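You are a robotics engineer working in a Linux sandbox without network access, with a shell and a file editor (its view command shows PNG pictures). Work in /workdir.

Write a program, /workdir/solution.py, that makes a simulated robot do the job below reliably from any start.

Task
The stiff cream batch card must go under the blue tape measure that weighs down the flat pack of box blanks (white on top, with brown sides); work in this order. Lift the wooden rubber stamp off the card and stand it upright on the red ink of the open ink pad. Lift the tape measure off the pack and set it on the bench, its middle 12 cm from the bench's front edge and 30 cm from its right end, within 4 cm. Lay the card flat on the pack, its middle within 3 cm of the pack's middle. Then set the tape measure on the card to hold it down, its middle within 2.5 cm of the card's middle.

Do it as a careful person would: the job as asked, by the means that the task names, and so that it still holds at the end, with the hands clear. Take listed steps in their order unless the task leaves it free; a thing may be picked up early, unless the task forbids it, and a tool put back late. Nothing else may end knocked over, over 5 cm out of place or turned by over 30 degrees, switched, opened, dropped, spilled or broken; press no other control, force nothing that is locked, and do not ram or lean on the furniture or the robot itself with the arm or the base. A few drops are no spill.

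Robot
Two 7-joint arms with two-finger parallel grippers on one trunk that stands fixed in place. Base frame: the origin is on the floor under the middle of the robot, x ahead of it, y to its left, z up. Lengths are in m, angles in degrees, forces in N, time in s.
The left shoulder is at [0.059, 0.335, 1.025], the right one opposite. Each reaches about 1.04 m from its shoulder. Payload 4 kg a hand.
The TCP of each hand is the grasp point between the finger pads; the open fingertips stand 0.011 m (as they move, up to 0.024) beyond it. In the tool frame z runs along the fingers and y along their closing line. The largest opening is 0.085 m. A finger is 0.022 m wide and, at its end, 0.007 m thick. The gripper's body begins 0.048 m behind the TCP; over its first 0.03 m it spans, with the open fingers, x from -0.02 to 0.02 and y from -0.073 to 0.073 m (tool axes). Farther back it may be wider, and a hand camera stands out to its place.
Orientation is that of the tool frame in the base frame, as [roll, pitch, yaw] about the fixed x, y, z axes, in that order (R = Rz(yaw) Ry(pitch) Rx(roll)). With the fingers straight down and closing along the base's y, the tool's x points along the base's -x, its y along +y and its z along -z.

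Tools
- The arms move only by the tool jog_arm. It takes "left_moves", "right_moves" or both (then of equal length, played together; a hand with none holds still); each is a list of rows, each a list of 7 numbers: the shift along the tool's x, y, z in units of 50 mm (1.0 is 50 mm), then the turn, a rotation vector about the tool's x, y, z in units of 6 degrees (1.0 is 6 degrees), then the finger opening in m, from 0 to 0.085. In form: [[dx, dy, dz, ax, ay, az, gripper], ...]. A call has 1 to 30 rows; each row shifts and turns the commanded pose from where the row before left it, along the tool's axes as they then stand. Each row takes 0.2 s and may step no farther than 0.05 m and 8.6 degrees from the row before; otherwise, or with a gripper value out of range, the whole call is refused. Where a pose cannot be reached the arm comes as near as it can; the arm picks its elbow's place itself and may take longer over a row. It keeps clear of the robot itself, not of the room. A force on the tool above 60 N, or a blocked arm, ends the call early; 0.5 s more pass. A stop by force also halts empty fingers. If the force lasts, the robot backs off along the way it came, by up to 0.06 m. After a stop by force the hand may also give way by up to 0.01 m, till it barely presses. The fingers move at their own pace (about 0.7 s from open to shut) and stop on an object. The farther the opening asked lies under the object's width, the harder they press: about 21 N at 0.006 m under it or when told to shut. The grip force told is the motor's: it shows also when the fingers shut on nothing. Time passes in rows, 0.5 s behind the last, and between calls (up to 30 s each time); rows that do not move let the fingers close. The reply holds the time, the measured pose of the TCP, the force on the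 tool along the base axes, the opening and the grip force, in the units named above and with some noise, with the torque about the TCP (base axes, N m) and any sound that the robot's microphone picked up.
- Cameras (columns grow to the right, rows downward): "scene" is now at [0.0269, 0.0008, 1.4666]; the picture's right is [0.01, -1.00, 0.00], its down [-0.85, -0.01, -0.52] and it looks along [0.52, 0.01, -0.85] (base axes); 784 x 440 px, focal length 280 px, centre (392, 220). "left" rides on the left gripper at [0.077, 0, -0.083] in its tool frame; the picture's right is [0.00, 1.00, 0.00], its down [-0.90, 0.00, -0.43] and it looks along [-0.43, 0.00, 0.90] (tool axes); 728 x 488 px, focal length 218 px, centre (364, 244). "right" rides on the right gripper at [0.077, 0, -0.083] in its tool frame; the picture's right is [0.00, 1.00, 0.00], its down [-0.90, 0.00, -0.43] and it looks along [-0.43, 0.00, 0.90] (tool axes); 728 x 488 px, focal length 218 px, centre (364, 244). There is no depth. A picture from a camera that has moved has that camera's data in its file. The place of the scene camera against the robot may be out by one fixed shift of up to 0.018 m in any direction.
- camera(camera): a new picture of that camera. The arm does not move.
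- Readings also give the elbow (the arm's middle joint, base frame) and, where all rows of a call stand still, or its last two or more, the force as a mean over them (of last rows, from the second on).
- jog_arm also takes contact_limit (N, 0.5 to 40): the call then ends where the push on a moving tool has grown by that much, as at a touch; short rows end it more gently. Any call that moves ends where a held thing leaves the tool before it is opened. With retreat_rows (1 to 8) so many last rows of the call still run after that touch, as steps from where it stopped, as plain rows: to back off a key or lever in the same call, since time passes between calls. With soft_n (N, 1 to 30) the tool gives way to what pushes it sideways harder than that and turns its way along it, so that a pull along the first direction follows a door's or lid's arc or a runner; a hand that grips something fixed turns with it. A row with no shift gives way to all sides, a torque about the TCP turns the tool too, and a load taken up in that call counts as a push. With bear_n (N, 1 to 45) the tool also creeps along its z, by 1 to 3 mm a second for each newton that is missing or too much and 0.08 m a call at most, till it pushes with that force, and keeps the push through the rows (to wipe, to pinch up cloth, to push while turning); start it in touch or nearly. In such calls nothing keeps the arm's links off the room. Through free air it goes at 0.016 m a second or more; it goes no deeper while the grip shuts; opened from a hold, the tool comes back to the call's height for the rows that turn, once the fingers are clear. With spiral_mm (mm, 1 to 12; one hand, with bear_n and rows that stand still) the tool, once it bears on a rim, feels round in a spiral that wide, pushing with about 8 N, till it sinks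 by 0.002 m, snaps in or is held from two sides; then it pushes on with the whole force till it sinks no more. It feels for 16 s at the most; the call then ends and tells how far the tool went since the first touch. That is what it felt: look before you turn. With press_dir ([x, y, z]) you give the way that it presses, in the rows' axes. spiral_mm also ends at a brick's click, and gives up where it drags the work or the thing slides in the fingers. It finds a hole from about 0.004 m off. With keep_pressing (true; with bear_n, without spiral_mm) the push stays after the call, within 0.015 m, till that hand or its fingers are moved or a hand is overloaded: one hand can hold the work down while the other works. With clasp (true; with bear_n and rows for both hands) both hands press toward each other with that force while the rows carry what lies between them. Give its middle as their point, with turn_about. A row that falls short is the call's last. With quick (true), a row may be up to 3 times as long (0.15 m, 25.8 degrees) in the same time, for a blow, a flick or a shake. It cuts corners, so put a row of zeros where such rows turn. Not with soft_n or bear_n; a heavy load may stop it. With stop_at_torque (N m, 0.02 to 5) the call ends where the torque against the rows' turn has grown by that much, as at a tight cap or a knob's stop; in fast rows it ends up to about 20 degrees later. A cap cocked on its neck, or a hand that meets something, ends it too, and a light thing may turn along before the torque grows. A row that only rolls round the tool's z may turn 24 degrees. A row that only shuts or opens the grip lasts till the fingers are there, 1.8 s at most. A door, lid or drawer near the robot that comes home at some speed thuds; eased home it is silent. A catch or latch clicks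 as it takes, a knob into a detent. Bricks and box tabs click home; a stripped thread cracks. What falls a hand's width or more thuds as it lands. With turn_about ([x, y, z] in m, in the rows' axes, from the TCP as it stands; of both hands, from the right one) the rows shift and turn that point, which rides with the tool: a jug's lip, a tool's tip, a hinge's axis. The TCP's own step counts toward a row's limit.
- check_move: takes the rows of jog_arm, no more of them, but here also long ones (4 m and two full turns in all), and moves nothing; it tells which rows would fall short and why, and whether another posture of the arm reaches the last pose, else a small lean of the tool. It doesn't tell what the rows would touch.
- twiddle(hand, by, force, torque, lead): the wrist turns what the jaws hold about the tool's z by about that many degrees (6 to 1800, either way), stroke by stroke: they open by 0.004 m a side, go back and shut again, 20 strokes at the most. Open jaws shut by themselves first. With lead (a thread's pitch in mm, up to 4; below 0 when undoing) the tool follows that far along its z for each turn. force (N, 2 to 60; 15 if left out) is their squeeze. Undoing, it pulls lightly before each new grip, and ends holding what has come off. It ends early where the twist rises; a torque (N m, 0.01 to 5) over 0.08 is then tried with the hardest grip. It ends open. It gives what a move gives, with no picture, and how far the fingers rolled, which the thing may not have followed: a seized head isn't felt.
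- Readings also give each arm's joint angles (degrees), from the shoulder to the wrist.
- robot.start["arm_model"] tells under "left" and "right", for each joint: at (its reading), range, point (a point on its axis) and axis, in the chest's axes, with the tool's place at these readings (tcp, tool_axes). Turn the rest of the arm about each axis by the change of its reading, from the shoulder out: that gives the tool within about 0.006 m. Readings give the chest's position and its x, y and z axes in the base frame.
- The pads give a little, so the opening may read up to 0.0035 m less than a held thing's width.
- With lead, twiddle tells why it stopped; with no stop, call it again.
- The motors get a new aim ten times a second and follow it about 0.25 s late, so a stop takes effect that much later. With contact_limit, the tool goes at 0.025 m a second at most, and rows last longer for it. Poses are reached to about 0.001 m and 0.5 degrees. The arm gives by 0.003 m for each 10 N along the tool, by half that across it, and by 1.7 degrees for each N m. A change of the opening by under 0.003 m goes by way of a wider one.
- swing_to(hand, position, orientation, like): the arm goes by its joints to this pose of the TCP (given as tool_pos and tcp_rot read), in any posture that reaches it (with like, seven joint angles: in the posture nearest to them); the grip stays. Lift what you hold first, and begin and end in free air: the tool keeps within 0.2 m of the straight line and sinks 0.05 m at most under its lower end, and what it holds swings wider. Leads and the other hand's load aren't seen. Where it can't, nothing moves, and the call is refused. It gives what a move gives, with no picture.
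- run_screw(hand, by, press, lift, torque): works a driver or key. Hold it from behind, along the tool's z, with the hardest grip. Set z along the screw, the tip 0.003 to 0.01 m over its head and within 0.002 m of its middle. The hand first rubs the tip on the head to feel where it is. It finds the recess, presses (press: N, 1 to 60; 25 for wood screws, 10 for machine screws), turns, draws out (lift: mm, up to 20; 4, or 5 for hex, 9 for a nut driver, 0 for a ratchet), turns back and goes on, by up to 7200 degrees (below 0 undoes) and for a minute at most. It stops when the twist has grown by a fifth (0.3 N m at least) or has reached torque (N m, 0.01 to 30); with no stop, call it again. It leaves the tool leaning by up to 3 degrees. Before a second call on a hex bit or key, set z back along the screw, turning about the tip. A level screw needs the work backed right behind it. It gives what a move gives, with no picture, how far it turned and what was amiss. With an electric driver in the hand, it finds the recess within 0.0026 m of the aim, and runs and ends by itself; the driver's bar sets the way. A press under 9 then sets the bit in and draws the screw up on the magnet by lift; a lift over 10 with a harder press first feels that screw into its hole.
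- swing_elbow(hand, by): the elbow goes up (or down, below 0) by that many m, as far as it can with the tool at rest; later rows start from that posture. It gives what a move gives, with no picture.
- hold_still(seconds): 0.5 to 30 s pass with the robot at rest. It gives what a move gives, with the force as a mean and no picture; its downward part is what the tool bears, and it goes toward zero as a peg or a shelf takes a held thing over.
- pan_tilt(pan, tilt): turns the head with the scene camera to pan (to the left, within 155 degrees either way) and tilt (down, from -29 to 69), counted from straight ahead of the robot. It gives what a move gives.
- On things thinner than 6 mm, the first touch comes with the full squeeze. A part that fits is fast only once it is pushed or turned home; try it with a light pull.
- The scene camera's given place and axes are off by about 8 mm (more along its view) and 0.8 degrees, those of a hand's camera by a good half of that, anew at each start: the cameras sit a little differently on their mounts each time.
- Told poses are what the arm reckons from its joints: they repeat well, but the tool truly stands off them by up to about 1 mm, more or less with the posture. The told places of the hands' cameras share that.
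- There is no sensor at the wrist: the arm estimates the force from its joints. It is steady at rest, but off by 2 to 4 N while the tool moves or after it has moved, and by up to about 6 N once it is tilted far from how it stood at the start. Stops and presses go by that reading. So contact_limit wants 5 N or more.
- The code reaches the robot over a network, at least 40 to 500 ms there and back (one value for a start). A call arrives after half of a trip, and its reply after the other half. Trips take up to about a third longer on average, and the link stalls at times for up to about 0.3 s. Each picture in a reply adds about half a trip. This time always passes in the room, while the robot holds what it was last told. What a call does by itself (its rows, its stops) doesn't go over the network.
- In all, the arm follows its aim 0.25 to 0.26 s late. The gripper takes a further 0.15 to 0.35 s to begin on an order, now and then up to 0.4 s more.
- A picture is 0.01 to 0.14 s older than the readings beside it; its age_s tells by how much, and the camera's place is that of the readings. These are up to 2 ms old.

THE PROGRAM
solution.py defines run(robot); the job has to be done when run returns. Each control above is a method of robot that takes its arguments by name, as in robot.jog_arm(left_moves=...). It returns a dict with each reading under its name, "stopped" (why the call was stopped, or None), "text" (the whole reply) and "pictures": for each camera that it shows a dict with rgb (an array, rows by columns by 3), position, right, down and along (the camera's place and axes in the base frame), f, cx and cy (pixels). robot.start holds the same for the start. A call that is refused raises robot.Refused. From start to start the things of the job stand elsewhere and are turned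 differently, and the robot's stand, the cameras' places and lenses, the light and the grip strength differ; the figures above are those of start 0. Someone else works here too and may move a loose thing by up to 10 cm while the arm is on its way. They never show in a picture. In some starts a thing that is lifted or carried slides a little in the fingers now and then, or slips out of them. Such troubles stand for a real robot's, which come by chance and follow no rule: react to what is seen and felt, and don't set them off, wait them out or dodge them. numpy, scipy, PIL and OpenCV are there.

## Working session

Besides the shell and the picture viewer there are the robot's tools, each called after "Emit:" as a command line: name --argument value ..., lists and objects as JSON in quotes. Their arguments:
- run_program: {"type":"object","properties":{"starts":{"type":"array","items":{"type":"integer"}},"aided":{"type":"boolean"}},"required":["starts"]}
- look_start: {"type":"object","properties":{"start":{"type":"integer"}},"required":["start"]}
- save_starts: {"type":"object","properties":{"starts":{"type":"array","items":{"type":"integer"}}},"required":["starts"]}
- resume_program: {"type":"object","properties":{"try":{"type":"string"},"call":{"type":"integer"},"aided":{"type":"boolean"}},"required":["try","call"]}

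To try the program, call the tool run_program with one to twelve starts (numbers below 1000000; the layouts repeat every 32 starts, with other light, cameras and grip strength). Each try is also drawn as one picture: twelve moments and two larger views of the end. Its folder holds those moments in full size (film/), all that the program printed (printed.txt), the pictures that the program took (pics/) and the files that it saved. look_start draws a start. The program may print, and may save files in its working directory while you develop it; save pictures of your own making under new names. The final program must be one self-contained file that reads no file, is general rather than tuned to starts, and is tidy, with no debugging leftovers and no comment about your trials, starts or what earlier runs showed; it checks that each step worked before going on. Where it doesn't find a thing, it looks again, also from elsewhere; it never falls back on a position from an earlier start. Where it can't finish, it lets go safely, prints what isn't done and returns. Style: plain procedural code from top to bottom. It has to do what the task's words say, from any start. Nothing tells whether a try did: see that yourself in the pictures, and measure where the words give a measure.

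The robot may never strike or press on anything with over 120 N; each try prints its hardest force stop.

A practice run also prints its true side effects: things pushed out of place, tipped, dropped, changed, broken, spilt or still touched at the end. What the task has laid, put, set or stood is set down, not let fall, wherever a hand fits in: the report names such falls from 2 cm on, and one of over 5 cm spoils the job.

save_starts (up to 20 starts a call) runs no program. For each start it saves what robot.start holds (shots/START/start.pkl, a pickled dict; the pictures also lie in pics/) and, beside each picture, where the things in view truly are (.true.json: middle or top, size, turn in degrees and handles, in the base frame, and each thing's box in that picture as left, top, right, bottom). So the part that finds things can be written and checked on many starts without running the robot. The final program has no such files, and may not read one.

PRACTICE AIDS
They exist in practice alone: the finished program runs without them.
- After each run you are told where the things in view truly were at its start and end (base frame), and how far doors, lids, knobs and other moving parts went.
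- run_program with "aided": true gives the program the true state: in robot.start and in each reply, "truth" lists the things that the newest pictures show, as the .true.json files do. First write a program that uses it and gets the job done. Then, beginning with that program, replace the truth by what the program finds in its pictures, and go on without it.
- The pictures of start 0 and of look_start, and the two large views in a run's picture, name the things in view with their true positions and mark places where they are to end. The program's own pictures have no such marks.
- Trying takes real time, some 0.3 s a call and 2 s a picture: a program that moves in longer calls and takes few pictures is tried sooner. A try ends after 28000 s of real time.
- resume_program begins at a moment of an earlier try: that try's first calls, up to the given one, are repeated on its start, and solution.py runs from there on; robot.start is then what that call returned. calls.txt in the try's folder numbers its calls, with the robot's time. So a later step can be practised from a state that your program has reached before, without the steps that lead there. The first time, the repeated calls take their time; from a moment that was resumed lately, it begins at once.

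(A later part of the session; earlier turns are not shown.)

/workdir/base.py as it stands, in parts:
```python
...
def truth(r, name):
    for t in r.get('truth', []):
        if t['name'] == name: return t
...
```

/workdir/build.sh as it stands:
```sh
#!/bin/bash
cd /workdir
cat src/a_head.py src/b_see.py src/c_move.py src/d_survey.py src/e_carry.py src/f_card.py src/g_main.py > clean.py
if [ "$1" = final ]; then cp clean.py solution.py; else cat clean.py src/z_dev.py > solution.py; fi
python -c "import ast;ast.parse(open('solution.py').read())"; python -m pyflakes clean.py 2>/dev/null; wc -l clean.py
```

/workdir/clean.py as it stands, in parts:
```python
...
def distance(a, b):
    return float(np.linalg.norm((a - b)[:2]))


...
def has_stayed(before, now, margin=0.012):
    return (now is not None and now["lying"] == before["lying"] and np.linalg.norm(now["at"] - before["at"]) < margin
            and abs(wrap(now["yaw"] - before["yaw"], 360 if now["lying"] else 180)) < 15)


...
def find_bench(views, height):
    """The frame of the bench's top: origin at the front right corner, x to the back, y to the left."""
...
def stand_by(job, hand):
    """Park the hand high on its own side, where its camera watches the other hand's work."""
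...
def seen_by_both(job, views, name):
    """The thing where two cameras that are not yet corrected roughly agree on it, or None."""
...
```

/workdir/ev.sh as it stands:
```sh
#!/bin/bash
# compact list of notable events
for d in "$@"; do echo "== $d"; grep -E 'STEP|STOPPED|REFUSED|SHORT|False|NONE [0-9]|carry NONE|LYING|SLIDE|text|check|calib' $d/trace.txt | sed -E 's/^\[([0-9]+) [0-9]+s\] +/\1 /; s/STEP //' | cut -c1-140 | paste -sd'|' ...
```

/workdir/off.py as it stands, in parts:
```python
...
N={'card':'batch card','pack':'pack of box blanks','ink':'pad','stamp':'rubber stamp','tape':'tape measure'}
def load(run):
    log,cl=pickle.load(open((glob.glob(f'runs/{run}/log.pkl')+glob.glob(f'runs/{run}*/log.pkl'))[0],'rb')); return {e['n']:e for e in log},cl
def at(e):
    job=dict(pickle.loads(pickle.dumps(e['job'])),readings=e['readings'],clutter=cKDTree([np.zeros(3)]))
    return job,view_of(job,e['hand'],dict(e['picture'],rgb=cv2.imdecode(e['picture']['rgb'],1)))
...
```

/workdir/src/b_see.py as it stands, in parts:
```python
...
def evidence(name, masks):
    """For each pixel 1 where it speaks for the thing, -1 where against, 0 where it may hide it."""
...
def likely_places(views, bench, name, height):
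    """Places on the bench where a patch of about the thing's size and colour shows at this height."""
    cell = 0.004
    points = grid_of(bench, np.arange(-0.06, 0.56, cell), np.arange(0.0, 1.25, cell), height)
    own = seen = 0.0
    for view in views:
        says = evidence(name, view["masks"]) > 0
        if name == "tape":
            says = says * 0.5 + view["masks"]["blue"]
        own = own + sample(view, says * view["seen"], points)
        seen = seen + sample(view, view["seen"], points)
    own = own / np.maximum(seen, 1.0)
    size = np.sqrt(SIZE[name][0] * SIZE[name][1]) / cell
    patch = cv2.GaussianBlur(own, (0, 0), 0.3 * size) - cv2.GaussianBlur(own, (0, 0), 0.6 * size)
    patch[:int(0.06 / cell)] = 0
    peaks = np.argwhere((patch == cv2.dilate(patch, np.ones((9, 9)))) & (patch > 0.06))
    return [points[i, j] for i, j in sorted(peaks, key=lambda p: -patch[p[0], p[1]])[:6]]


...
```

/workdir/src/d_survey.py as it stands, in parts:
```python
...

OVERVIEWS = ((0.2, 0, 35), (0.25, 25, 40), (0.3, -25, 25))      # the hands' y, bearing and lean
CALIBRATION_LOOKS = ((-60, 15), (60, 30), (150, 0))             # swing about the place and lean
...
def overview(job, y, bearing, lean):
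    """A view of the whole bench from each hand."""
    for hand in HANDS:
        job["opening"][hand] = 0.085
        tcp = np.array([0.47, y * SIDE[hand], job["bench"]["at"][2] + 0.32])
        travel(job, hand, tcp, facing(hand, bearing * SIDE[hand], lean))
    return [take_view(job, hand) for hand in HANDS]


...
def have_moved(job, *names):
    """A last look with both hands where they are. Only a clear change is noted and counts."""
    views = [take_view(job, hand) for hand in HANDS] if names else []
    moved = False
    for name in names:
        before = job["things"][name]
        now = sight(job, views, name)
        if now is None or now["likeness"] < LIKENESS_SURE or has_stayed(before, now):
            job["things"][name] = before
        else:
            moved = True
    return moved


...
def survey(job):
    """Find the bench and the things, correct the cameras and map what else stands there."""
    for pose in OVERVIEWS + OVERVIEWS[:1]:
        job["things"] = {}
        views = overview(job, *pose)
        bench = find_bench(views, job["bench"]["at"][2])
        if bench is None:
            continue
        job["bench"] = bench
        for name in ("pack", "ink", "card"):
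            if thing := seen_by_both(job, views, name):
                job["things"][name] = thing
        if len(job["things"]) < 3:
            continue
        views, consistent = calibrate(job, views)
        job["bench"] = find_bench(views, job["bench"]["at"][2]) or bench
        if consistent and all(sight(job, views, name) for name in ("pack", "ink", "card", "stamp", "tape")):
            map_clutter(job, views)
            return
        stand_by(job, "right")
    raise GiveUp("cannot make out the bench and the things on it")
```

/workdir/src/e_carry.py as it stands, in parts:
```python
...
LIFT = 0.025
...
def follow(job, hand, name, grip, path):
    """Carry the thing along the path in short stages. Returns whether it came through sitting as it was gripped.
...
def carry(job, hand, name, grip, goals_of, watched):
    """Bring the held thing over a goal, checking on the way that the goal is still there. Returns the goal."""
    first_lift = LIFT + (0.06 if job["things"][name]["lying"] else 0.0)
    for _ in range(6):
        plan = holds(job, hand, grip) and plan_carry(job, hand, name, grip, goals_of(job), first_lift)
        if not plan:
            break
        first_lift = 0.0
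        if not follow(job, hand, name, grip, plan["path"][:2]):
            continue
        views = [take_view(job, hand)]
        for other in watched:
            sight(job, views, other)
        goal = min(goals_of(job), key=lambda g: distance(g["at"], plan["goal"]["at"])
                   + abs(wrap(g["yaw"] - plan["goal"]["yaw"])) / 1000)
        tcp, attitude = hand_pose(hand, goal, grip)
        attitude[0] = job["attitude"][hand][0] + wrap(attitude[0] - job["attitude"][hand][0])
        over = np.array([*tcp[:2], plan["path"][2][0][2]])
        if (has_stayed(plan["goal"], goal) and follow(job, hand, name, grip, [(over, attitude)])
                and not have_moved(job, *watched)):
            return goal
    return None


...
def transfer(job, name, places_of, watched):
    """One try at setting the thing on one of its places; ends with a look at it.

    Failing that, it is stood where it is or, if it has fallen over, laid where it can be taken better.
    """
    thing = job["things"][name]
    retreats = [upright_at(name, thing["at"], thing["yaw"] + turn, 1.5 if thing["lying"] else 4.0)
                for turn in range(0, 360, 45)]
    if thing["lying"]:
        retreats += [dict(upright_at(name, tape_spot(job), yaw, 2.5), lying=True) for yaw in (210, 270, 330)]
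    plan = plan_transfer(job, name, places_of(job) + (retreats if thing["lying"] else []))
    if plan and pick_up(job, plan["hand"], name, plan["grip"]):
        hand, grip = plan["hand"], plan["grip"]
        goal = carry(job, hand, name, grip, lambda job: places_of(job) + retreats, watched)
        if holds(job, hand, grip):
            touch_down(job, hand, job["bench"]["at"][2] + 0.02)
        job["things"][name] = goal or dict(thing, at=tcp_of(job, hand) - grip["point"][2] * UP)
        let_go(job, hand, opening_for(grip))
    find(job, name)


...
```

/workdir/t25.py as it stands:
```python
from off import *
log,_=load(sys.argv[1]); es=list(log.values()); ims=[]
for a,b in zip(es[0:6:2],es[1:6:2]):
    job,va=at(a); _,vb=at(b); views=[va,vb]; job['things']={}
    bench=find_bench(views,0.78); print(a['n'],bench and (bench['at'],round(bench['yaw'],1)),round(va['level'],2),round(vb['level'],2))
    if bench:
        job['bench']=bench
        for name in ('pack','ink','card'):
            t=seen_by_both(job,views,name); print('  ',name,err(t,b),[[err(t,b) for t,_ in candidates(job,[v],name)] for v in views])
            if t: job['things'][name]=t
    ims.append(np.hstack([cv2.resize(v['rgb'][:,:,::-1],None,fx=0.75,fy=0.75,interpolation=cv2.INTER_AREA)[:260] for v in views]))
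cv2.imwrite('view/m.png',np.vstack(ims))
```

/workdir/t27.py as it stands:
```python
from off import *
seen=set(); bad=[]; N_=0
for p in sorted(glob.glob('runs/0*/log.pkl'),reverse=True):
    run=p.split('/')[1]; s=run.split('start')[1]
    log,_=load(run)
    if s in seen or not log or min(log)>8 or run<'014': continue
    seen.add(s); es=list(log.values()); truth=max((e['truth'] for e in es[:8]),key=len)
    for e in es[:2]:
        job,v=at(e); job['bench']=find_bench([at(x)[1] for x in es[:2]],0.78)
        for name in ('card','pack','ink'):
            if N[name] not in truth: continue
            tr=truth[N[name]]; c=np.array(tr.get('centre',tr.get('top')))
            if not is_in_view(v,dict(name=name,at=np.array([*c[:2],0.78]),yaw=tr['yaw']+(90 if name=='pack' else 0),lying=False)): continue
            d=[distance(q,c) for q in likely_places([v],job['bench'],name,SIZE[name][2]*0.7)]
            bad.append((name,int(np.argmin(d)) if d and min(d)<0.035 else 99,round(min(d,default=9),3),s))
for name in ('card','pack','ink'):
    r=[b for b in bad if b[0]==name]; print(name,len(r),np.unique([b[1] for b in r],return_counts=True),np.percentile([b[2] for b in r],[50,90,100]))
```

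View /workdir/view/m.png

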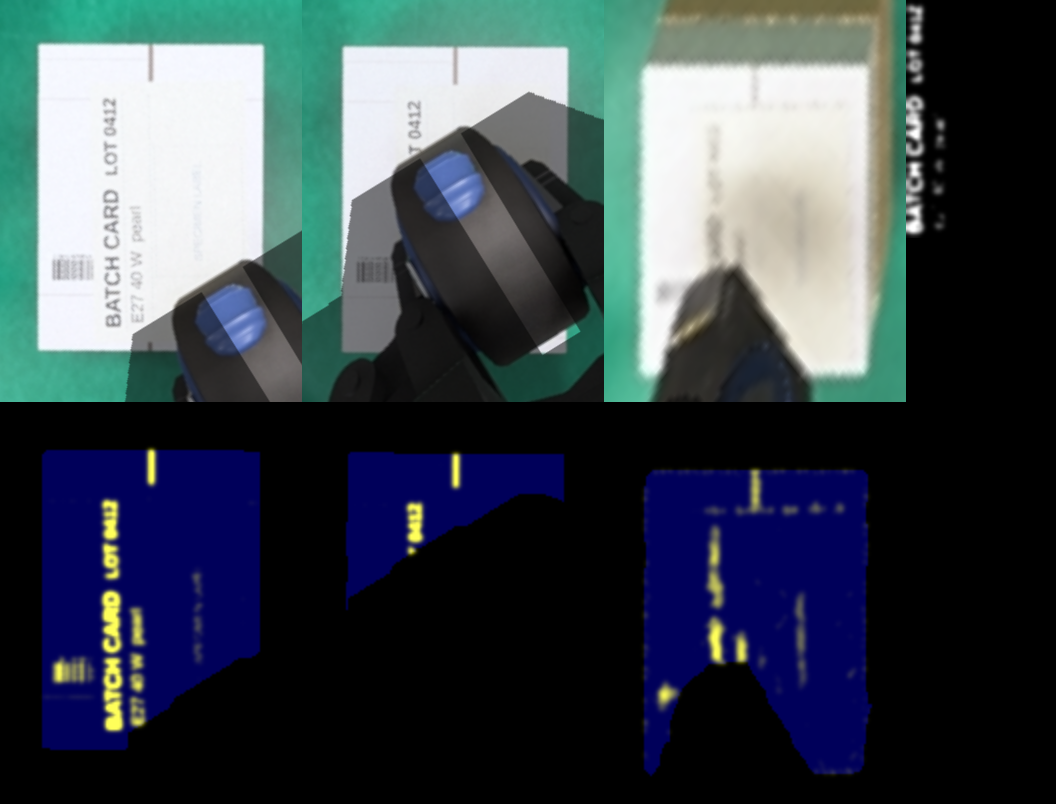

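```bash
cd /workdir && sed -i "s/    log,_=load(run)$/    if run<'014': continue\n    log,_=load(run)/" t27.py && python t27.py && python - <<'EOF'
def sub(path, old, new):
    s = open(path).read()
    assert s.count(old) == 1, (path, old, s.count(old))
    open(path, 'w').write(s.replace(old, new))
sub('src/d_survey.py', 'or has_stayed(before, now):', 'or has_stayed(before, now, 0.02):')
sub('src/e_carry.py', '''    """Bring the held thing over a goal, checking on the way that the goal is still there. Returns the goal."""
    first_lift = LIFT + (0.06 if job["things"][name]["lying"] else 0.0)
''', '''    """Bring the held thing over a goal, checking on the way that the goal is still there. Returns the goal.

    A doubt from the last look, which is a distant one, is not heeded again once a closer look has cleared it.
    """
    first_lift, doubted = LIFT + (0.06 if job["things"][name]["lying"] else 0.0), None
''')
sub('src/e_carry.py', '''        if (has_stayed(plan["goal"], goal) and follow(job, hand, name, grip, [(over, attitude)])
                and not have_moved(job, *watched)):
            return goal
''', '''        if has_stayed(plan["goal"], goal) and follow(job, hand, name, grip, [(over, attitude)]):
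            if has_stayed(goal, doubted) or not have_moved(job, *watched):
                return goal
            doubted = goal
''')
sub('src/e_carry.py', '''        goal = carry(job, hand, name, grip, lambda job: places_of(job) + retreats, watched)
''', '''        goal = (carry(job, hand, name, grip, lambda job: places_of(job) + retreats, watched)
                or carry(job, hand, name, grip, lambda job: retreats, ()))
''')
sub('src/b_see.py', '''            says = says * 0.5 + view["masks"]["blue"]
''', '''            says = says * 0.5 + view["masks"]["blue"]
        if name == "card":
            says = says | view["masks"]["tan"]      # the stamp stands on it
''')
sub('src/b_see.py', '''[:6]]''', '''[:8]]''')
sub('src/d_survey.py', '''    for pose in OVERVIEWS + OVERVIEWS[:1]:
        job["things"] = {}
        views''', '''    for pose in 2 * OVERVIEWS:
        views''')
sub('src/d_survey.py', '''            return
        stand_by(job, "right")
''', '''            return
        job["things"] = {}
        stand_by(job, "right")
''')
EOF
./build.sh; python t27.py
```

```text
card 72 (array([ 3,  4,  5, 99]), array([ 6,  8,  9, 49])) [0.04  0.342 0.38 ]
pack 88 (array([ 0,  1,  2,  3,  4,  5, 99]), array([23, 10,  2,  2,  4,  1, 46])) [0.035 0.05  0.209]
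ink 88 (array([0]), array([88])) [0.007 0.015 0.029]
1445 clean.py
card 72 (array([0, 1]), array([70,  2])) [0.006 0.01  0.015]
pack 88 (array([ 0,  1,  2,  3,  4,  5, 99]), array([23, 10,  2,  2,  4,  1, 46])) [0.035 0.048 0.057]
ink 88 (array([0]), array([88])) [0.007 0.015 0.029]
```

```bash
cd /workdir && python - <<'EOF'
def sub(path, old, new):
    s = open(path).read()
    assert s.count(old) == 1, (path, old, s.count(old))
    open(path, 'w').write(s.replace(old, new))
sub('src/b_see.py', '''        says = evidence(name, view["masks"]) > 0
        if name == "tape":
            says = says * 0.5 + view["masks"]["blue"]
        if name == "card":
            says = says | view["masks"]["tan"]      # the stamp stands on it
''', '''        says = evidence(name, view["masks"])
        says = says >= 0 if name in ("card", "pack") else says > 0      # something may stand on these two
        if name == "tape":
            says = says * 0.5 + view["masks"]["blue"]
''')
EOF
./build.sh; python t27.py
```

```text
1444 clean.py
card 72 (array([0, 1]), array([70,  2])) [0.006 0.01  0.015]
pack 88 (array([ 0,  1,  2,  3,  4, 99]), array([10, 34,  7, 35,  1,  1])) [0.007 0.015 0.037]
ink 88 (array([0]), array([88])) [0.007 0.015 0.029]
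```

```bash
cd /workdir && cat > t28.py <<'EOF'
from off import *
from multiprocessing import Pool
def one(run):
    log,_=load(run); es=list(log.values()); truth=max((e['truth'] for e in es[:8]),key=len)
    job,va=at(es[0]); _,vb=at(es[1]); views=[va,vb]; job['things']={}; job['bench']=find_bench(views,0.78); out=[]
    for name in ('pack','ink','card'):
        t=seen_by_both(job,views,name); tr=truth[N[name]]
        if t: job['things'][name]=t
        out.append((t['likeness'],distance(t['at'],np.array(tr.get('centre',tr.get('top'))))) if t else (0,9))
    return run,out
runs={}
for p in sorted(glob.glob('runs/0*/log.pkl')):
    run=p.split('/')[1]
    if run[:3] in ('014','015','016','017','018','019','026'): runs[run.split('start')[1]]=run
R=Pool(4).map(one,list(runs.values())); A=np.array([o for _,o in R]); print(len(R),A[:,:,0].min(0),A[:,:,1].max(0))
for run,o in R:
    if max(d for _,d in o)>0.025: print(run,np.round(o,3).tolist())
EOF
python t28.py
```

```text
44 [0.811 0.749 0.   ] [0.021 0.018 9.   ]
014_start1 [[0.958, 0.001], [0.983, 0.002], [0.0, 9.0]]
014_start4 [[0.913, 0.009], [1.0, 0.006], [0.0, 9.0]]
017_start53 [[0.994, 0.015], [0.914, 0.005], [0.0, 9.0]]
017_start58 [[0.955, 0.004], [0.951, 0.002], [0.0, 9.0]]
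018_start60 [[0.967, 0.009], [0.945, 0.008], [0.0, 9.0]]
019_start65 [[0.949, 0.006], [0.949, 0.011], [0.0, 9.0]]
026_start68 [[0.921, 0.007], [0.884, 0.006], [0.0, 9.0]]
026_start77 [[0.992, 0.018], [0.896, 0.005], [0.0, 9.0]]
```

```bash
cd /workdir && for r in 026_start68 018_start60 017_start53 017_start58; do echo $r; grep -m1 -o 'bench \[[^]]*\]' runs/$r/trace.txt; python t25.py $r | grep -E 'card' | cut -c1-150 | head -3; done; python t25.py 026_start68 >/dev/null
```

```text
026_start68
bench [ 0.4476 -0.5035  0.7782]
   card NONE [['card 0.65 [289 158] -90', 'card 0.62 [398 267] -84'], []]
   card NONE [['card 0.80 [ 75 330] -90', 'card 0.74 [291 148] 89', 'card 0.58 [415 361] -82', 'card 0.65 [405 250] -89'], []]
   card card 0.97 [6 1] 0 [['card 0.97 [6 1] 0', 'card 0.65 [285 137] 86', 'card 0.54 [391 343] -85'], ['card 0.90 [ 4 -2] 0']]
018_start60
bench [ 0.4504 -0.5656  0.7801]
   card NONE [['card 0.65 [282 140] 88', 'card 0.50 [405 244] -88', 'card 0.52 [409 357] -84'], []]
   card NONE [['card 0.75 [ 65 319] -89', 'card 0.57 [283 123] 85', 'card 0.54 [420 331] -86', 'card 0.68 [403 218] 85'], []]
   card card 1.00 [-6 -5] 0 [['card 1.00 [-6 -5] 0'], ['card 0.98 [3 6] 0']]
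017_start53
bench [ 0.4488 -0.5565  0.7799]
   card NONE [['card 0.68 [293 147] 89'], []]
   card NONE [['card 0.75 [ 74 329] -89', 'card 0.59 [292 135] 85', 'card 0.55 [413 231] 86'], []]
   card card 0.98 [0 7] 0 [['card 0.99 [ 7 -2] 0', 'card 0.55 [294 119] 83'], ['card 0.98 [0 7] 0']]
017_start58
bench [ 0.4454 -0.5968  0.7809]
   card NONE [['card 0.58 [285 132] 85', 'card 0.53 [421 334] -88', 'card 0.57 [399 224] 85'], []]
   card NONE [['card 0.75 [ 75 316] -90', 'card 0.52 [425 316] 90', 'card 0.58 [404 208] 80'], []]
   card card 0.99 [ 5 -1] 0 [['card 0.94 [ 2 -1] 0'], ['card 0.99 [ 5 -1] 0']]
```

View /workdir/view/m.png

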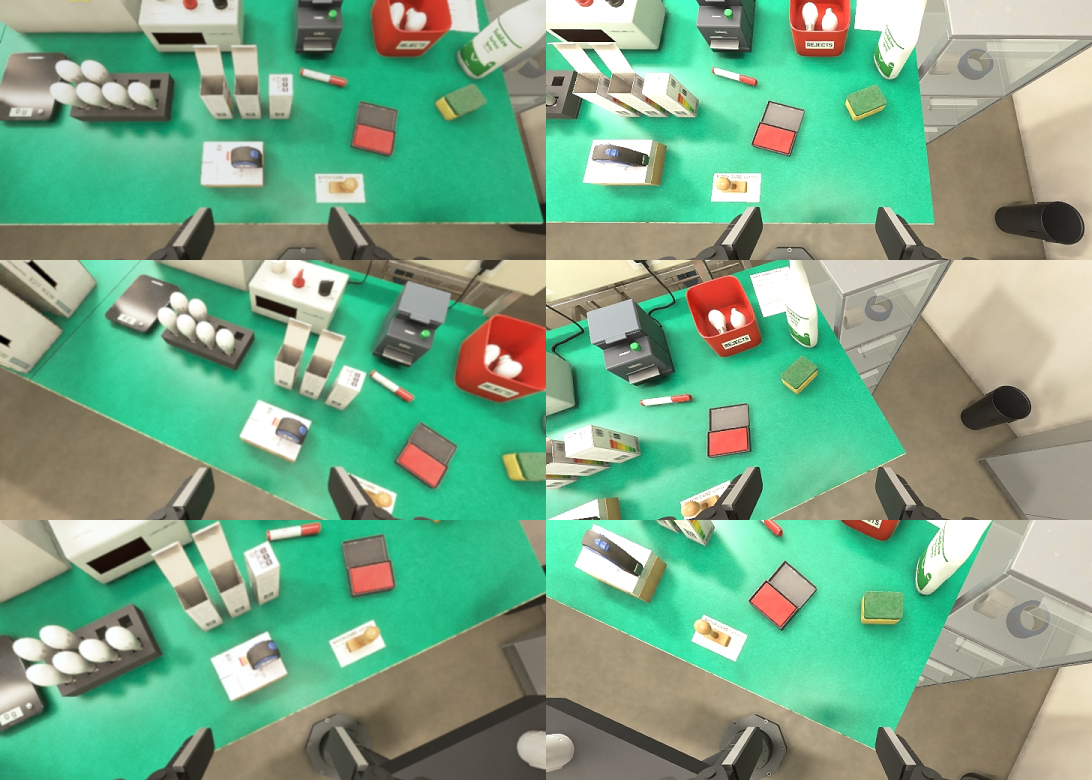

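```bash
cd /workdir && sed -i 's/OVERVIEWS = ((0.2, 0, 35)/OVERVIEWS = ((0.2, 0, 32)/; s/tcp = np.array(\[0.47, y \* SIDE/tcp = np.array([0.44, y * SIDE/' src/d_survey.py && ./build.sh && grep -n '0.44\|0, 32' src/d_survey.py
```

```text
1444 clean.py
3:OVERVIEWS = ((0.2, 0, 32), (0.25, 25, 40), (0.3, -25, 25))      # the hands' y, bearing and lean
13:        tcp = np.array([0.44, y * SIDE[hand], job["bench"]["at"][2] + 0.32])
```

Emit:
run_program --starts '[73,75,79,80,81,82,83,84,85,86,87,88]' --aided true

```text
start 73: the program ran to its end; ended at 361 s after 206 calls; force stops 0; side effects: none; picture: runs/027_start73/film.png
truly, at the start (base frame, m): rubber stamp middle [0.64, -0.08, 0.82], turned -90.0 degrees; pad top [0.884, -0.248, 0.794], turned -50.0 degrees; tape measure middle [0.7, 0.16, 0.853], turned -90.0 degrees; checking bench top top [0.69, 0.25, 0.78], turned -90.0 degrees; batch card middle [0.64, -0.08, 0.78], turned -90.0 degrees; pack of box blanks middle [0.7, 0.2, 0.8], turned 0.0 degrees
truly, at the end (base frame, m): rubber stamp middle [0.885, -0.247, 0.833], turned -52.0 degrees; pad top [0.884, -0.248, 0.794], turned -50.0 degrees; tape measure middle [0.701, 0.189, 0.854], turned -119.0 degrees; checking bench top top [0.69, 0.25, 0.78], turned -90.0 degrees; batch card middle [0.7, 0.187, 0.82], turned -89.0 degrees; pack of box blanks middle [0.7, 0.2, 0.8], turned 0.0 degrees
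truly, parts that move: sample box flap turns from 0 (shut) to 150 (open) degrees: -0 at the start, -0 to -0 on the way, -0 at the end; empty bulb box flap turns from 0 (shut) to 150 (open) degrees: 125 at the start, 125 to 125 on the way, 125 at the end; empty bulb box flap turns from 0 (shut) to 150 (open) degrees: 125 at the start, 125 to 125 on the way, 125 at the end; print button slides from 0 (shut) to 4 (open) mm: -0 at the start, -0 to -0 on the way, -0 at the end; empty bulb box flap turns from 0 (shut) to 150 (open) degrees: 125 at the start, 125 to 125 on the way, 125 at the end; voltage dial turns from 0 (shut) to 120 (open) degrees: 60 at the start, 60 to 60 on the way, 60 at the end; spray bottle trigger turns from 0 (shut) to 20 (open) degrees: -0 at the start, -0 to -0 on the way, -0 at the end
Done.
6 steps [206 361s] END cpu 37

start 75: the program ran to its end; ended at 358 s after 220 calls; force stops 0; side effects: none; picture: runs/027_start75/film.png
truly, at the start (base frame, m): rubber stamp middle [0.59, 0.02, 0.82], turned -90.0 degrees; pad top [0.866, -0.106, 0.794], turned 85.0 degrees; tape measure middle [0.65, 0.26, 0.853], turned -90.0 degrees; checking bench top top [0.64, 0.35, 0.78], turned -90.0 degrees; batch card middle [0.59, 0.02, 0.78], turned -90.0 degrees; pack of box blanks middle [0.65, 0.3, 0.8], turned 0.0 degrees; sponge middle [0.83, -0.33, 0.796]; ink pad middle [0.83, -0.103, 0.788], turned 85.0 degrees; sample box flap middle [0.817, 0.18, 0.876], turned to -0.0 degrees (shut 0.0, open 150.0)
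truly, at the end (base frame, m): rubber stamp middle [0.871, -0.104, 0.833], turned -93.0 degrees; pad top [0.866, -0.106, 0.794], turned 85.0 degrees; tape measure middle [0.649, 0.285, 0.854], turned -59.0 degrees; checking bench top top [0.64, 0.35, 0.78], turned -90.0 degrees; batch card middle [0.649, 0.286, 0.82], turned -89.0 degrees; pack of box blanks middle [0.65, 0.3, 0.8], turned 0.0 degrees; light bulb middle [0.819, 0.527, 0.83], turned -70.0 degrees; empty bulb box flap middle [0.863, 0.34, 0.901], turned to 125.0 degrees (shut 0.0, open 150.0); empty bulb box middle [0.82, 0.34, 0.828], turned -90.0 degrees
truly, parts that move: sample box flap turns from 0 (shut) to 150 (open) degrees: -0 at the start, -0 to -0 on the way, -0 at the end; empty bulb box flap turns from 0 (shut) to 150 (open) degrees: 125 at the start, 125 to 125 on the way, 125 at the end; empty bulb box flap turns from 0 (shut) to 150 (open) degrees: 125 at the start, 125 to 125 on the way, 125 at the end; empty bulb box flap turns from 0 (shut) to 150 (open) degrees: 125 at the start, 125 to 125 on the way, 125 at the end; print button slides from 0 (shut) to 4 (open) mm: -0 at the start, -0 to -0 on the way, -0 at the end; voltage dial turns from 0 (shut) to 120 (open) degrees: 60 at the start, 60 to 60 on the way, 60 at the end
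Done.
6 steps [220 358s] END cpu 37

start 79: the program ran to its end; ended at 409 s after 237 calls; force stops 0; side effects: none; picture: runs/027_start79/film.png
truly, at the start (base frame, m): rubber stamp middle [0.59, -0.03, 0.82], turned -90.0 degrees; pad top [0.679, -0.353, 0.794], turned -172.0 degrees; tape measure middle [0.65, 0.21, 0.853], turned -90.0 degrees; checking bench top top [0.64, 0.3, 0.78], turned -90.0 degrees; batch card middle [0.59, -0.03, 0.78], turned -90.0 degrees; pack of box blanks middle [0.65, 0.25, 0.8], turned 0.0 degrees; ink pad middle [0.684, -0.389, 0.788], turned -172.0 degrees; sample box flap middle [0.817, 0.13, 0.876], turned to -0.0 degrees (shut 0.0, open 150.0); empty bulb box flap middle [0.863, 0.21, 0.901], turned to 125.0 degrees (shut 0.0, open 150.0); empty bulb box middle [0.82, 0.21, 0.828], turned -90.0 degrees; sample box middle [0.82, 0.13, 0.828], turned -90.0 degrees; empty bulb box flap middle [0.863, 0.29, 0.901], turned to 125.0 degrees (shut 0.0, open 150.0); empty bulb box middle [0.82, 0.29, 0.828], turned -90.0 degrees
truly, at the end (base frame, m): rubber stamp middle [0.679, -0.35, 0.833], turned -174.0 degrees; pad top [0.679, -0.353, 0.794], turned -172.0 degrees; tape measure middle [0.655, 0.26, 0.854], turned -60.0 degrees; batch card middle [0.656, 0.259, 0.82], turned -90.0 degrees; pack of box blanks middle [0.65, 0.25, 0.8], turned 0.0 degrees; ink pad middle [0.684, -0.389, 0.788], turned -172.0 degrees; light bulb middle [0.819, 0.477, 0.83], turned -70.0 degrees; light bulb middle [0.819, 0.539, 0.83], turned -90.0 degrees
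truly, parts that move: sample box flap turns from 0 (shut) to 150 (open) degrees: -0 at the start, -0 to -0 on the way, -0 at the end; empty bulb box flap turns from 0 (shut) to 150 (open) degrees: 125 at the start, 125 to 125 on the way, 125 at the end; empty bulb box flap turns from 0 (shut) to 150 (open) degrees: 125 at the start, 125 to 125 on the way, 125 at the end; empty bulb box flap turns from 0 (shut) to 150 (open) degrees: 125 at the start, 125 to 125 on the way, 125 at the end; spray bottle trigger turns from 0 (shut) to 20 (open) degrees: -0 at the start, -0 to -0 on the way, -0 at the end; print button slides from 0 (shut) to 4 (open) mm: -0 at the start, -0 to -0 on the way, -0 at the end
Done.
7 steps [237 409s] END cpu 37

start 80: the program ran to its end; ended at 459 s after 250 calls; force stops 0; side effects: none; picture: runs/027_start80/film.png
truly, at the start (base frame, m): rubber stamp middle [0.59, -0.08, 0.82], turned -90.0 degrees; pad top [0.916, -0.246, 0.794], turned -3.0 degrees; tape measure middle [0.65, 0.16, 0.853], turned -90.0 degrees; checking bench top top [0.64, 0.25, 0.78], turned -90.0 degrees; batch card middle [0.59, -0.08, 0.78], turned -90.0 degrees; pack of box blanks middle [0.65, 0.2, 0.8], turned 0.0 degrees
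truly, at the end (base frame, m): rubber stamp middle [0.918, -0.249, 0.833], turned 178.0 degrees; pad top [0.916, -0.246, 0.794], turned -3.0 degrees; tape measure middle [0.654, 0.182, 0.854], turned -120.0 degrees; checking bench top top [0.64, 0.25, 0.78], turned -90.0 degrees; batch card middle [0.652, 0.181, 0.82], turned -90.0 degrees; pack of box blanks middle [0.65, 0.2, 0.8], turned 0.0 degrees; light bulb middle [0.819, 0.427, 0.83], turned -70.0 degrees; light bulb middle [0.819, 0.489, 0.83], turned -90.0 degrees; light bulb middle [0.819, 0.551, 0.83], turned -110.0 degrees
truly, parts that move: sample box flap turns from 0 (shut) to 150 (open) degrees: -0 at the start, -0 to -0 on the way, -0 at the end; empty bulb box flap turns from 0 (shut) to 150 (open) degrees: 125 at the start, 125 to 125 on the way, 125 at the end; empty bulb box flap turns from 0 (shut) to 150 (open) degrees: 125 at the start, 125 to 125 on the way, 125 at the end; print button slides from 0 (shut) to 4 (open) mm: -0 at the start, -0 to -0 on the way, -0 at the end; empty bulb box flap turns from 0 (shut) to 150 (open) degrees: 125 at the start, 125 to 125 on the way, 125 at the end; printer lid turns from 0 (shut) to 100 (open) degrees: -0 at the start, -0 to -0 on the way, -0 at the end; voltage dial turns from 0 (shut) to 120 (open) degrees: 60 at the start, 60 to 60 on the way, 60 at the end; spray bottle trigger turns from 0 (shut) to 20 (open) degrees: -0 at the start, -0 to -0 on the way, -0 at the end
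Done.
9 steps [250 458s] END cpu 45

start 81: the program ran to its end; ended at 356 s after 206 calls; force stops 0; side effects: none; picture: runs/027_start81/film.png
truly, at the start (base frame, m): rubber stamp middle [0.59, -0.08, 0.82], turned -90.0 degrees; pad top [0.748, -0.058, 0.794], turned -163.0 degrees; tape measure middle [0.65, 0.16, 0.853], turned -90.0 degrees; checking bench top top [0.64, 0.25, 0.78], turned -90.0 degrees; batch card middle [0.59, -0.08, 0.78], turned -90.0 degrees; pack of box blanks middle [0.65, 0.2, 0.8], turned 0.0 degrees
truly, at the end (base frame, m): rubber stamp middle [0.746, -0.058, 0.833], turned -161.0 degrees; pad top [0.748, -0.058, 0.794], turned -163.0 degrees; tape measure middle [0.652, 0.186, 0.854], turned -120.0 degrees; checking bench top top [0.64, 0.25, 0.78], turned -90.0 degrees; batch card middle [0.652, 0.185, 0.82], turned -90.0 degrees; pack of box blanks middle [0.65, 0.2, 0.8], turned 0.0 degrees; light bulb middle [0.819, 0.427, 0.83], turned -70.0 degrees; light bulb middle [0.819, 0.489, 0.83], turned -90.0 degrees; light bulb middle [0.819, 0.551, 0.83], turned -110.0 degrees
truly, parts that move: sample box flap turns from 0 (shut) to 150 (open) degrees: -0 at the start, -0 to -0 on the way, -0 at the end; empty bulb box flap turns from 0 (shut) to 150 (open) degrees: 125 at the start, 125 to 125 on the way, 125 at the end; empty bulb box flap turns from 0 (shut) to 150 (open) degrees: 125 at the start, 125 to 125 on the way, 125 at the end; empty bulb box flap turns from 0 (shut) to 150 (open) degrees: 125 at the start, 125 to 125 on the way, 125 at the end; print button slides from 0 (shut) to 4 (open) mm: -0 at the start, -0 to -0 on the way, -0 at the end; printer lid turns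 from 0 (shut) to 100 (open) degrees: -0 at the start, -0 to -0 on the way, -0 at the end; spray bottle trigger turns from 0 (shut) to 20 (open) degrees: -0 at the start, -0 to -0 on the way, -0 at the end
Done.
6 steps [206 356s] END cpu 36

start 82: the program ran to its end; ended at 428 s after 228 calls; force stops 0; side effects: none; picture: runs/027_start82/film.png
truly, at the start (base frame, m): rubber stamp middle [0.59, -0.08, 0.82], turned -90.0 degrees; pad top [0.73, -0.241, 0.794], turned -162.0 degrees; tape measure middle [0.65, 0.16, 0.853], turned -90.0 degrees; checking bench top top [0.64, 0.25, 0.78], turned -90.0 degrees; batch card middle [0.59, -0.08, 0.78], turned -90.0 degrees; pack of box blanks middle [0.65, 0.2, 0.8], turned 0.0 degrees; ink pad middle [0.742, -0.275, 0.788], turned -162.0 degrees
truly, at the end (base frame, m): rubber stamp middle [0.736, -0.243, 0.833], turned -162.0 degrees; pad top [0.73, -0.241, 0.794], turned -162.0 degrees; tape measure middle [0.653, 0.189, 0.854], turned -120.0 degrees; checking bench top top [0.64, 0.25, 0.78], turned -90.0 degrees; batch card middle [0.649, 0.187, 0.82], turned -89.0 degrees; pack of box blanks middle [0.65, 0.2, 0.8], turned 0.0 degrees; light bulb middle [0.819, 0.427, 0.83], turned -70.0 degrees; ink pad middle [0.742, -0.275, 0.788], turned -162.0 degrees; light bulb middle [0.819, 0.489, 0.83], turned -90.0 degrees; light bulb middle [0.819, 0.551, 0.83], turned -110.0 degrees
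truly, parts that move: sample box flap turns from 0 (shut) to 150 (open) degrees: -0 at the start, -0 to -0 on the way, -0 at the end; empty bulb box flap turns from 0 (shut) to 150 (open) degrees: 125 at the start, 125 to 125 on the way, 125 at the end; empty bulb box flap turns from 0 (shut) to 150 (open) degrees: 125 at the start, 125 to 125 on the way, 125 at the end; empty bulb box flap turns from 0 (shut) to 150 (open) degrees: 125 at the start, 125 to 125 on the way, 125 at the end; print button slides from 0 (shut) to 4 (open) mm: -0 at the start, -0 to -0 on the way, -0 at the end; spray bottle trigger turns from 0 (shut) to 20 (open) degrees: -0 at the start, -0 to -0 on the way, -0 at the end
Done.
8 steps [228 428s] END cpu 37

start 83: the program ran to its end; ended at 374 s after 215 calls; force stops 0; side effects: none; picture: runs/027_start83/film.png
truly, at the start (base frame, m): rubber stamp middle [0.64, 0.02, 0.82], turned -90.0 degrees; pad top [0.798, -0.006, 0.794], turned -168.0 degrees; tape measure middle [0.7, 0.26, 0.853], turned -90.0 degrees; batch card middle [0.64, 0.02, 0.78], turned -90.0 degrees; pack of box blanks middle [0.7, 0.3, 0.8], turned 0.0 degrees
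truly, at the end (base frame, m): rubber stamp middle [0.799, -0.005, 0.833], turned -167.0 degrees; pad top [0.798, -0.006, 0.794], turned -168.0 degrees; tape measure middle [0.7, 0.282, 0.854], turned -60.0 degrees; checking bench top top [0.69, 0.35, 0.78], turned -90.0 degrees; batch card middle [0.699, 0.285, 0.82], turned -89.0 degrees; pack of box blanks middle [0.7, 0.3, 0.8], turned 0.0 degrees
truly, parts that move: sample box flap turns from 0 (shut) to 150 (open) degrees: -0 at the start, -0 to -0 on the way, -0 at the end; empty bulb box flap turns from 0 (shut) to 150 (open) degrees: 125 at the start, 125 to 125 on the way, 125 at the end; empty bulb box flap turns from 0 (shut) to 150 (open) degrees: 125 at the start, 125 to 125 on the way, 125 at the end; empty bulb box flap turns from 0 (shut) to 150 (open) degrees: 125 at the start, 125 to 125 on the way, 125 at the end; print button slides from 0 (shut) to 4 (open) mm: -0 at the start, -0 to -0 on the way, -0 at the end; voltage dial turns from 0 (shut) to 120 (open) degrees: 60 at the start, 60 to 60 on the way, 60 at the end; tester's switch turns from 0 (shut) to 90 (open) degrees: 0 at the start, 0 to 0 on the way, 0 at the end
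Done.
6 steps [215 374s] END cpu 36

start 84: the program ran to its end; ended at 321 s after 211 calls; force stops 0; side effects: none; picture: runs/027_start84/film.png
truly, at the start (base frame, m): rubber stamp middle [0.64, -0.08, 0.82], turned -90.0 degrees; pad top [0.83, -0.228, 0.794], turned 3.0 degrees; tape measure middle [0.7, 0.16, 0.853], turned -90.0 degrees; checking bench top top [0.69, 0.25, 0.78], turned -90.0 degrees; batch card middle [0.64, -0.08, 0.78], turned -90.0 degrees; pack of box blanks middle [0.7, 0.2, 0.8], turned 0.0 degrees
truly, at the end (base frame, m): rubber stamp middle [0.832, -0.228, 0.833], turned -177.0 degrees; pad top [0.83, -0.228, 0.794], turned 3.0 degrees; tape measure middle [0.697, 0.184, 0.854], turned -60.0 degrees; checking bench top top [0.69, 0.25, 0.78], turned -90.0 degrees; batch card middle [0.697, 0.186, 0.82], turned -90.0 degrees; pack of box blanks middle [0.7, 0.2, 0.8], turned 0.0 degrees
truly, parts that move: sample box flap turns from 0 (shut) to 150 (open) degrees: -0 at the start, -0 to -0 on the way, -0 at the end; empty bulb box flap turns from 0 (shut) to 150 (open) degrees: 125 at the start, 125 to 125 on the way, 125 at the end; empty bulb box flap turns from 0 (shut) to 150 (open) degrees: 125 at the start, 125 to 125 on the way, 125 at the end; empty bulb box flap turns from 0 (shut) to 150 (open) degrees: 125 at the start, 125 to 125 on the way, 125 at the end; print button slides from 0 (shut) to 4 (open) mm: -0 at the start, -0 to -0 on the way, -0 at the end; spray bottle trigger turns from 0 (shut) to 20 (open) degrees: -0 at the start, -0 to -0 on the way, -0 at the end
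Done.
6 steps [211 321s] END cpu 37

start 85: the program ran to its end; ended at 358 s after 223 calls; force stops 0; side effects: none; picture: runs/027_start85/film.png
truly, at the start (base frame, m): rubber stamp middle [0.54, -0.03, 0.82], turned -90.0 degrees; pad top [0.661, -0.181, 0.794], turned -61.0 degrees; tape measure middle [0.6, 0.21, 0.853], turned -90.0 degrees; checking bench top top [0.59, 0.3, 0.78], turned -90.0 degrees; batch card middle [0.54, -0.03, 0.78], turned -90.0 degrees; pack of box blanks middle [0.6, 0.25, 0.8], turned 0.0 degrees; ink pad middle [0.693, -0.163, 0.788], turned -61.0 degrees; sample box flap middle [0.767, 0.13, 0.876], turned to -0.0 degrees (shut 0.0, open 150.0); empty bulb box flap middle [0.813, 0.29, 0.901], turned to 125.0 degrees (shut 0.0, open 150.0); empty bulb box flap middle [0.813, 0.21, 0.901], turned to 125.0 degrees (shut 0.0, open 150.0); empty bulb box middle [0.77, 0.29, 0.828], turned -90.0 degrees; empty bulb box middle [0.77, 0.21, 0.828], turned -90.0 degrees; sample box middle [0.77, 0.13, 0.828], turned -90.0 degrees; sponge middle [0.78, -0.38, 0.796]; light bulb middle [0.769, 0.477, 0.83], turned -70.0 degrees
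truly, at the end (base frame, m): rubber stamp middle [0.663, -0.18, 0.833], turned -61.0 degrees; pad top [0.661, -0.181, 0.794], turned -61.0 degrees; tape measure middle [0.602, 0.236, 0.854], turned -151.0 degrees; checking bench top top [0.59, 0.3, 0.78], turned -90.0 degrees; batch card middle [0.601, 0.236, 0.82], turned -90.0 degrees; pack of box blanks middle [0.6, 0.25, 0.8], turned 0.0 degrees; light bulb middle [0.769, 0.477, 0.83], turned -70.0 degrees; light bulb middle [0.769, 0.539, 0.83], turned -90.0 degrees; empty bulb box flap middle [0.813, 0.29, 0.901], turned to 125.0 degrees (shut 0.0, open 150.0); empty bulb box middle [0.77, 0.29, 0.828], turned -90.0 degrees; sponge middle [0.78, -0.38, 0.796]; light bulb middle [0.769, 0.601, 0.83], turned -110.0 degrees; ink pad middle [0.693, -0.163, 0.788], turned -61.0 degrees; empty bulb box flap middle [0.813, 0.21, 0.901], turned to 125.0 degrees (shut 0.0, open 150.0); empty bulb box middle [0.77, 0.21, 0.828], turned -90.0 degrees
truly, parts that move: sample box flap turns from 0 (shut) to 150 (open) degrees: -0 at the start, -0 to -0 on the way, -0 at the end; empty bulb box flap turns from 0 (shut) to 150 (open) degrees: 125 at the start, 125 to 125 on the way, 125 at the end; empty bulb box flap turns from 0 (shut) to 150 (open) degrees: 125 at the start, 125 to 125 on the way, 125 at the end; empty bulb box flap turns from 0 (shut) to 150 (open) degrees: 125 at the start, 125 to 125 on the way, 125 at the end; print button slides from 0 (shut) to 4 (open) mm: -0 at the start, -0 to -0 on the way, -0 at the end
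Done.
7 steps [223 358s] END cpu 37

start 86: the program ran to its end; ended at 361 s after 212 calls; force stops 0; side effects: none; picture: runs/027_start86/film.png
truly, at the start (base frame, m): rubber stamp middle [0.64, 0.02, 0.82], turned -90.0 degrees; pad top [0.775, -0.058, 0.794], turned -146.0 degrees; tape measure middle [0.7, 0.26, 0.853], turned -90.0 degrees; batch card middle [0.64, 0.02, 0.78], turned -90.0 degrees; pack of box blanks middle [0.7, 0.3, 0.8], turned 0.0 degrees
truly, at the end (base frame, m): rubber stamp middle [0.777, -0.059, 0.833], turned -145.0 degrees; pad top [0.775, -0.058, 0.794], turned -146.0 degrees; tape measure middle [0.69, 0.297, 0.854], turned -28.0 degrees; checking bench top top [0.69, 0.35, 0.78], turned -90.0 degrees; batch card middle [0.688, 0.3, 0.82], turned -88.0 degrees; pack of box blanks middle [0.7, 0.3, 0.8], turned 0.0 degrees
truly, parts that move: sample box flap turns from 0 (shut) to 150 (open) degrees: -0 at the start, -0 to -0 on the way, -0 at the end; empty bulb box flap turns from 0 (shut) to 150 (open) degrees: 125 at the start, 125 to 125 on the way, 125 at the end; empty bulb box flap turns from 0 (shut) to 150 (open) degrees: 125 at the start, 125 to 125 on the way, 125 at the end; print button slides from 0 (shut) to 4 (open) mm: -0 at the start, -0 to -0 on the way, -0 at the end; empty bulb box flap turns from 0 (shut) to 150 (open) degrees: 125 at the start, 125 to 125 on the way, 125 at the end; voltage dial turns from 0 (shut) to 120 (open) degrees: 60 at the start, 60 to 60 on the way, 60 at the end
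Done.
6 steps [212 360s] END cpu 37

start 87: the program ran to its end; ended at 379 s after 203 calls; force stops 0; side effects: none; picture: runs/027_start87/film.png
truly, at the start (base frame, m): rubber stamp middle [0.59, -0.03, 0.82], turned -90.0 degrees; pad top [0.794, -0.122, 0.794], turned -166.0 degrees; tape measure middle [0.65, 0.21, 0.853], turned -90.0 degrees; checking bench top top [0.64, 0.3, 0.78], turned -90.0 degrees; batch card middle [0.59, -0.03, 0.78], turned -90.0 degrees; pack of box blanks middle [0.65, 0.25, 0.8], turned 0.0 degrees
truly, at the end (base frame, m): rubber stamp middle [0.795, -0.122, 0.833], turned -165.0 degrees; pad top [0.794, -0.122, 0.794], turned -166.0 degrees; tape measure middle [0.649, 0.237, 0.854], turned -118.0 degrees; checking bench top top [0.64, 0.3, 0.78], turned -90.0 degrees; batch card middle [0.648, 0.235, 0.82], turned -89.0 degrees; pack of box blanks middle [0.65, 0.25, 0.8], turned 0.0 degrees; light bulb middle [0.819, 0.477, 0.83], turned -70.0 degrees; light bulb middle [0.819, 0.539, 0.83], turned -90.0 degrees
truly, parts that move: sample box flap turns from 0 (shut) to 150 (open) degrees: -0 at the start, -0 to -0 on the way, -0 at the end; empty bulb box flap turns from 0 (shut) to 150 (open) degrees: 125 at the start, 125 to 125 on the way, 125 at the end; empty bulb box flap turns from 0 (shut) to 150 (open) degrees: 125 at the start, 125 to 125 on the way, 125 at the end; empty bulb box flap turns from 0 (shut) to 150 (open) degrees: 125 at the start, 125 to 125 on the way, 125 at the end; print button slides from 0 (shut) to 4 (open) mm: -0 at the start, -0 to -0 on the way, -0 at the end; voltage dial turns from 0 (shut) to 120 (open) degrees: 60 at the start, 60 to 60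 on the way, 60 at the end; spray bottle trigger turns from 0 (shut) to 20 (open) degrees: -0 at the start, -0 to -0 on the way, -0 at the end
Done.
6 steps [203 379s] END cpu 37

start 88: the program ran to its end; ended at 344 s after 216 calls; force stops 0; side effects: none; picture: runs/027_start88/film.png
truly, at the start (base frame, m): rubber stamp middle [0.59, 0.02, 0.82], turned -90.0 degrees; pad top [0.779, -0.003, 0.794], turned 170.0 degrees; tape measure middle [0.65, 0.26, 0.853], turned -90.0 degrees; checking bench top top [0.64, 0.35, 0.78], turned -90.0 degrees; batch card middle [0.59, 0.02, 0.78], turned -90.0 degrees; pack of box blanks middle [0.65, 0.3, 0.8], turned 0.0 degrees; ink pad middle [0.773, -0.039, 0.788], turned 170.0 degrees
truly, at the end (base frame, m): rubber stamp middle [0.779, -0.003, 0.833], turned -10.0 degrees; pad top [0.779, -0.003, 0.794], turned 170.0 degrees; tape measure middle [0.65, 0.285, 0.854], turned -59.0 degrees; checking bench top top [0.64, 0.35, 0.78], turned -90.0 degrees; batch card middle [0.649, 0.287, 0.82], turned -90.0 degrees; pack of box blanks middle [0.65, 0.3, 0.8], turned 0.0 degrees; light bulb middle [0.819, 0.527, 0.83], turned -70.0 degrees; empty bulb box flap middle [0.863, 0.34, 0.901], turned to 125.0 degrees (shut 0.0, open 150.0); empty bulb box middle [0.82, 0.34, 0.828], turned -90.0 degrees
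truly, parts that move: sample box flap turns from 0 (shut) to 150 (open) degrees: -0 at the start, -0 to -0 on the way, -0 at the end; empty bulb box flap turns from 0 (shut) to 150 (open) degrees: 125 at the start, 125 to 125 on the way, 125 at the end; empty bulb box flap turns from 0 (shut) to 150 (open) degrees: 125 at the start, 125 to 125 on the way, 125 at the end; empty bulb box flap turns from 0 (shut) to 150 (open) degrees: 125 at the start, 125 to 125 on the way, 125 at the end; print button slides from 0 (shut) to 4 (open) mm: -0 at the start, -0 to -0 on the way, -0 at the end; printer lid turns from 0 (shut) to 100 (open) degrees: -0 at the start, -0 to -0 on the way, -0 at the end; voltage dial turns from 0 (shut) to 120 (open) degrees: 60 at the start, 60 to 60 on the way, 60 at the end
Done.
6 steps [216 344s] END cpu 37
```

```bash
cd /workdir && ./ev.sh runs/027* | cut -c1-600
```

```text
== runs/027_start73
18 calib 20 1.0 z 0.7797|18 stand_stamp_on_ink|56 set_tape_aside|100 push_card_to_edge|115 lift_card_onto_pack|137 push_card_onto_pack|152 set_tape_on_card
== runs/027_start75
19 calib 20 1.0 z 0.7795|19 stand_stamp_on_ink|62 set_tape_aside|109 push_card_to_edge|124 lift_card_onto_pack|146 push_card_onto_pack|161 set_tape_on_card
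== runs/027_start79
18 calib 19 1.0 z 0.7816|18 stand_stamp_on_ink|58 set_tape_aside|70 SLIDE 0.03|109 push_card_to_edge|124 lift_card_onto_pack|146 push_card_onto_pack|161 set_tape_on_card|191 set_tape_on_card
== runs/027_start80
18 calib 18 1.0 z 0.7768|18 stand_stamp_on_ink|60 set_tape_aside|105 push_card_to_edge|120 lift_card_onto_pack|126 pinch False 0.0405 [1.1, -0.5, 2.1]|132 push_card_to_edge|147 lift_card_onto_pack|170 push_card_onto_pack|185 push_card_onto_pack|198 set_tape_on_card
== runs/027_start81
18 calib 21 1.0 z 0.7771|18 stand_stamp_on_ink|55 set_tape_aside|100 push_card_to_edge|115 lift_card_onto_pack|137 push_card_onto_pack|152 set_tape_on_card
== runs/027_start82
19 calib 21 0.9 z 0.7802|19 stand_stamp_on_ink|53 set_tape_aside|97 push_card_to_edge|112 lift_card_onto_pack|118 pinch False 0.0404 [0.6, 1.1, -0.1]|124 push_card_to_edge|139 lift_card_onto_pack|161 push_card_onto_pack|176 set_tape_on_card
== runs/027_start83
19 calib 21 1.0 z 0.778|19 stand_stamp_on_ink|57 set_tape_aside|104 push_card_to_edge|117 STOPPED stopped in row 3 (left hand): the held thing left the tool; the commanded pose is now the measured one|120 lift_card_onto_pack|143 push_card_onto_pack|158 set_tape_on_card
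== runs/027_start84
18 calib 20 1.0 z 0.7811|18 stand_stamp_on_ink|54 set_tape_aside|101 push_card_to_edge|117 lift_card_onto_pack|139 push_card_onto_pack|154 set_tape_on_card
== runs/027_start85
18 calib 21 1.0 z 0.7788|18 stand_stamp_on_ink|54 set_tape_aside|98 push_card_to_edge|113 lift_card_onto_pack|135 push_card_onto_pack|150 set_tape_on_card|169 set_tape_on_card
== runs/027_start86
24 calib 19 1.0 z 0.777|24 stand_stamp_on_ink|56 set_tape_aside|103 push_card_to_edge|118 lift_card_onto_pack|140 push_card_onto_pack|155 set_tape_on_card
== runs/027_start87
18 calib 20 1.0 z 0.7806|18 stand_stamp_on_ink|54 set_tape_aside|98 push_card_to_edge|113 lift_card_onto_pack|135 push_card_onto_pack|150 set_tape_on_card
== runs/027_start88
18 calib 21 1.0 z 0.7804|18 stand_stamp_on_ink|59 set_tape_aside|107 push_card_to_edge|122 lift_card_onto_pack|144 push_card_onto_pack|159 set_tape_on_card
```

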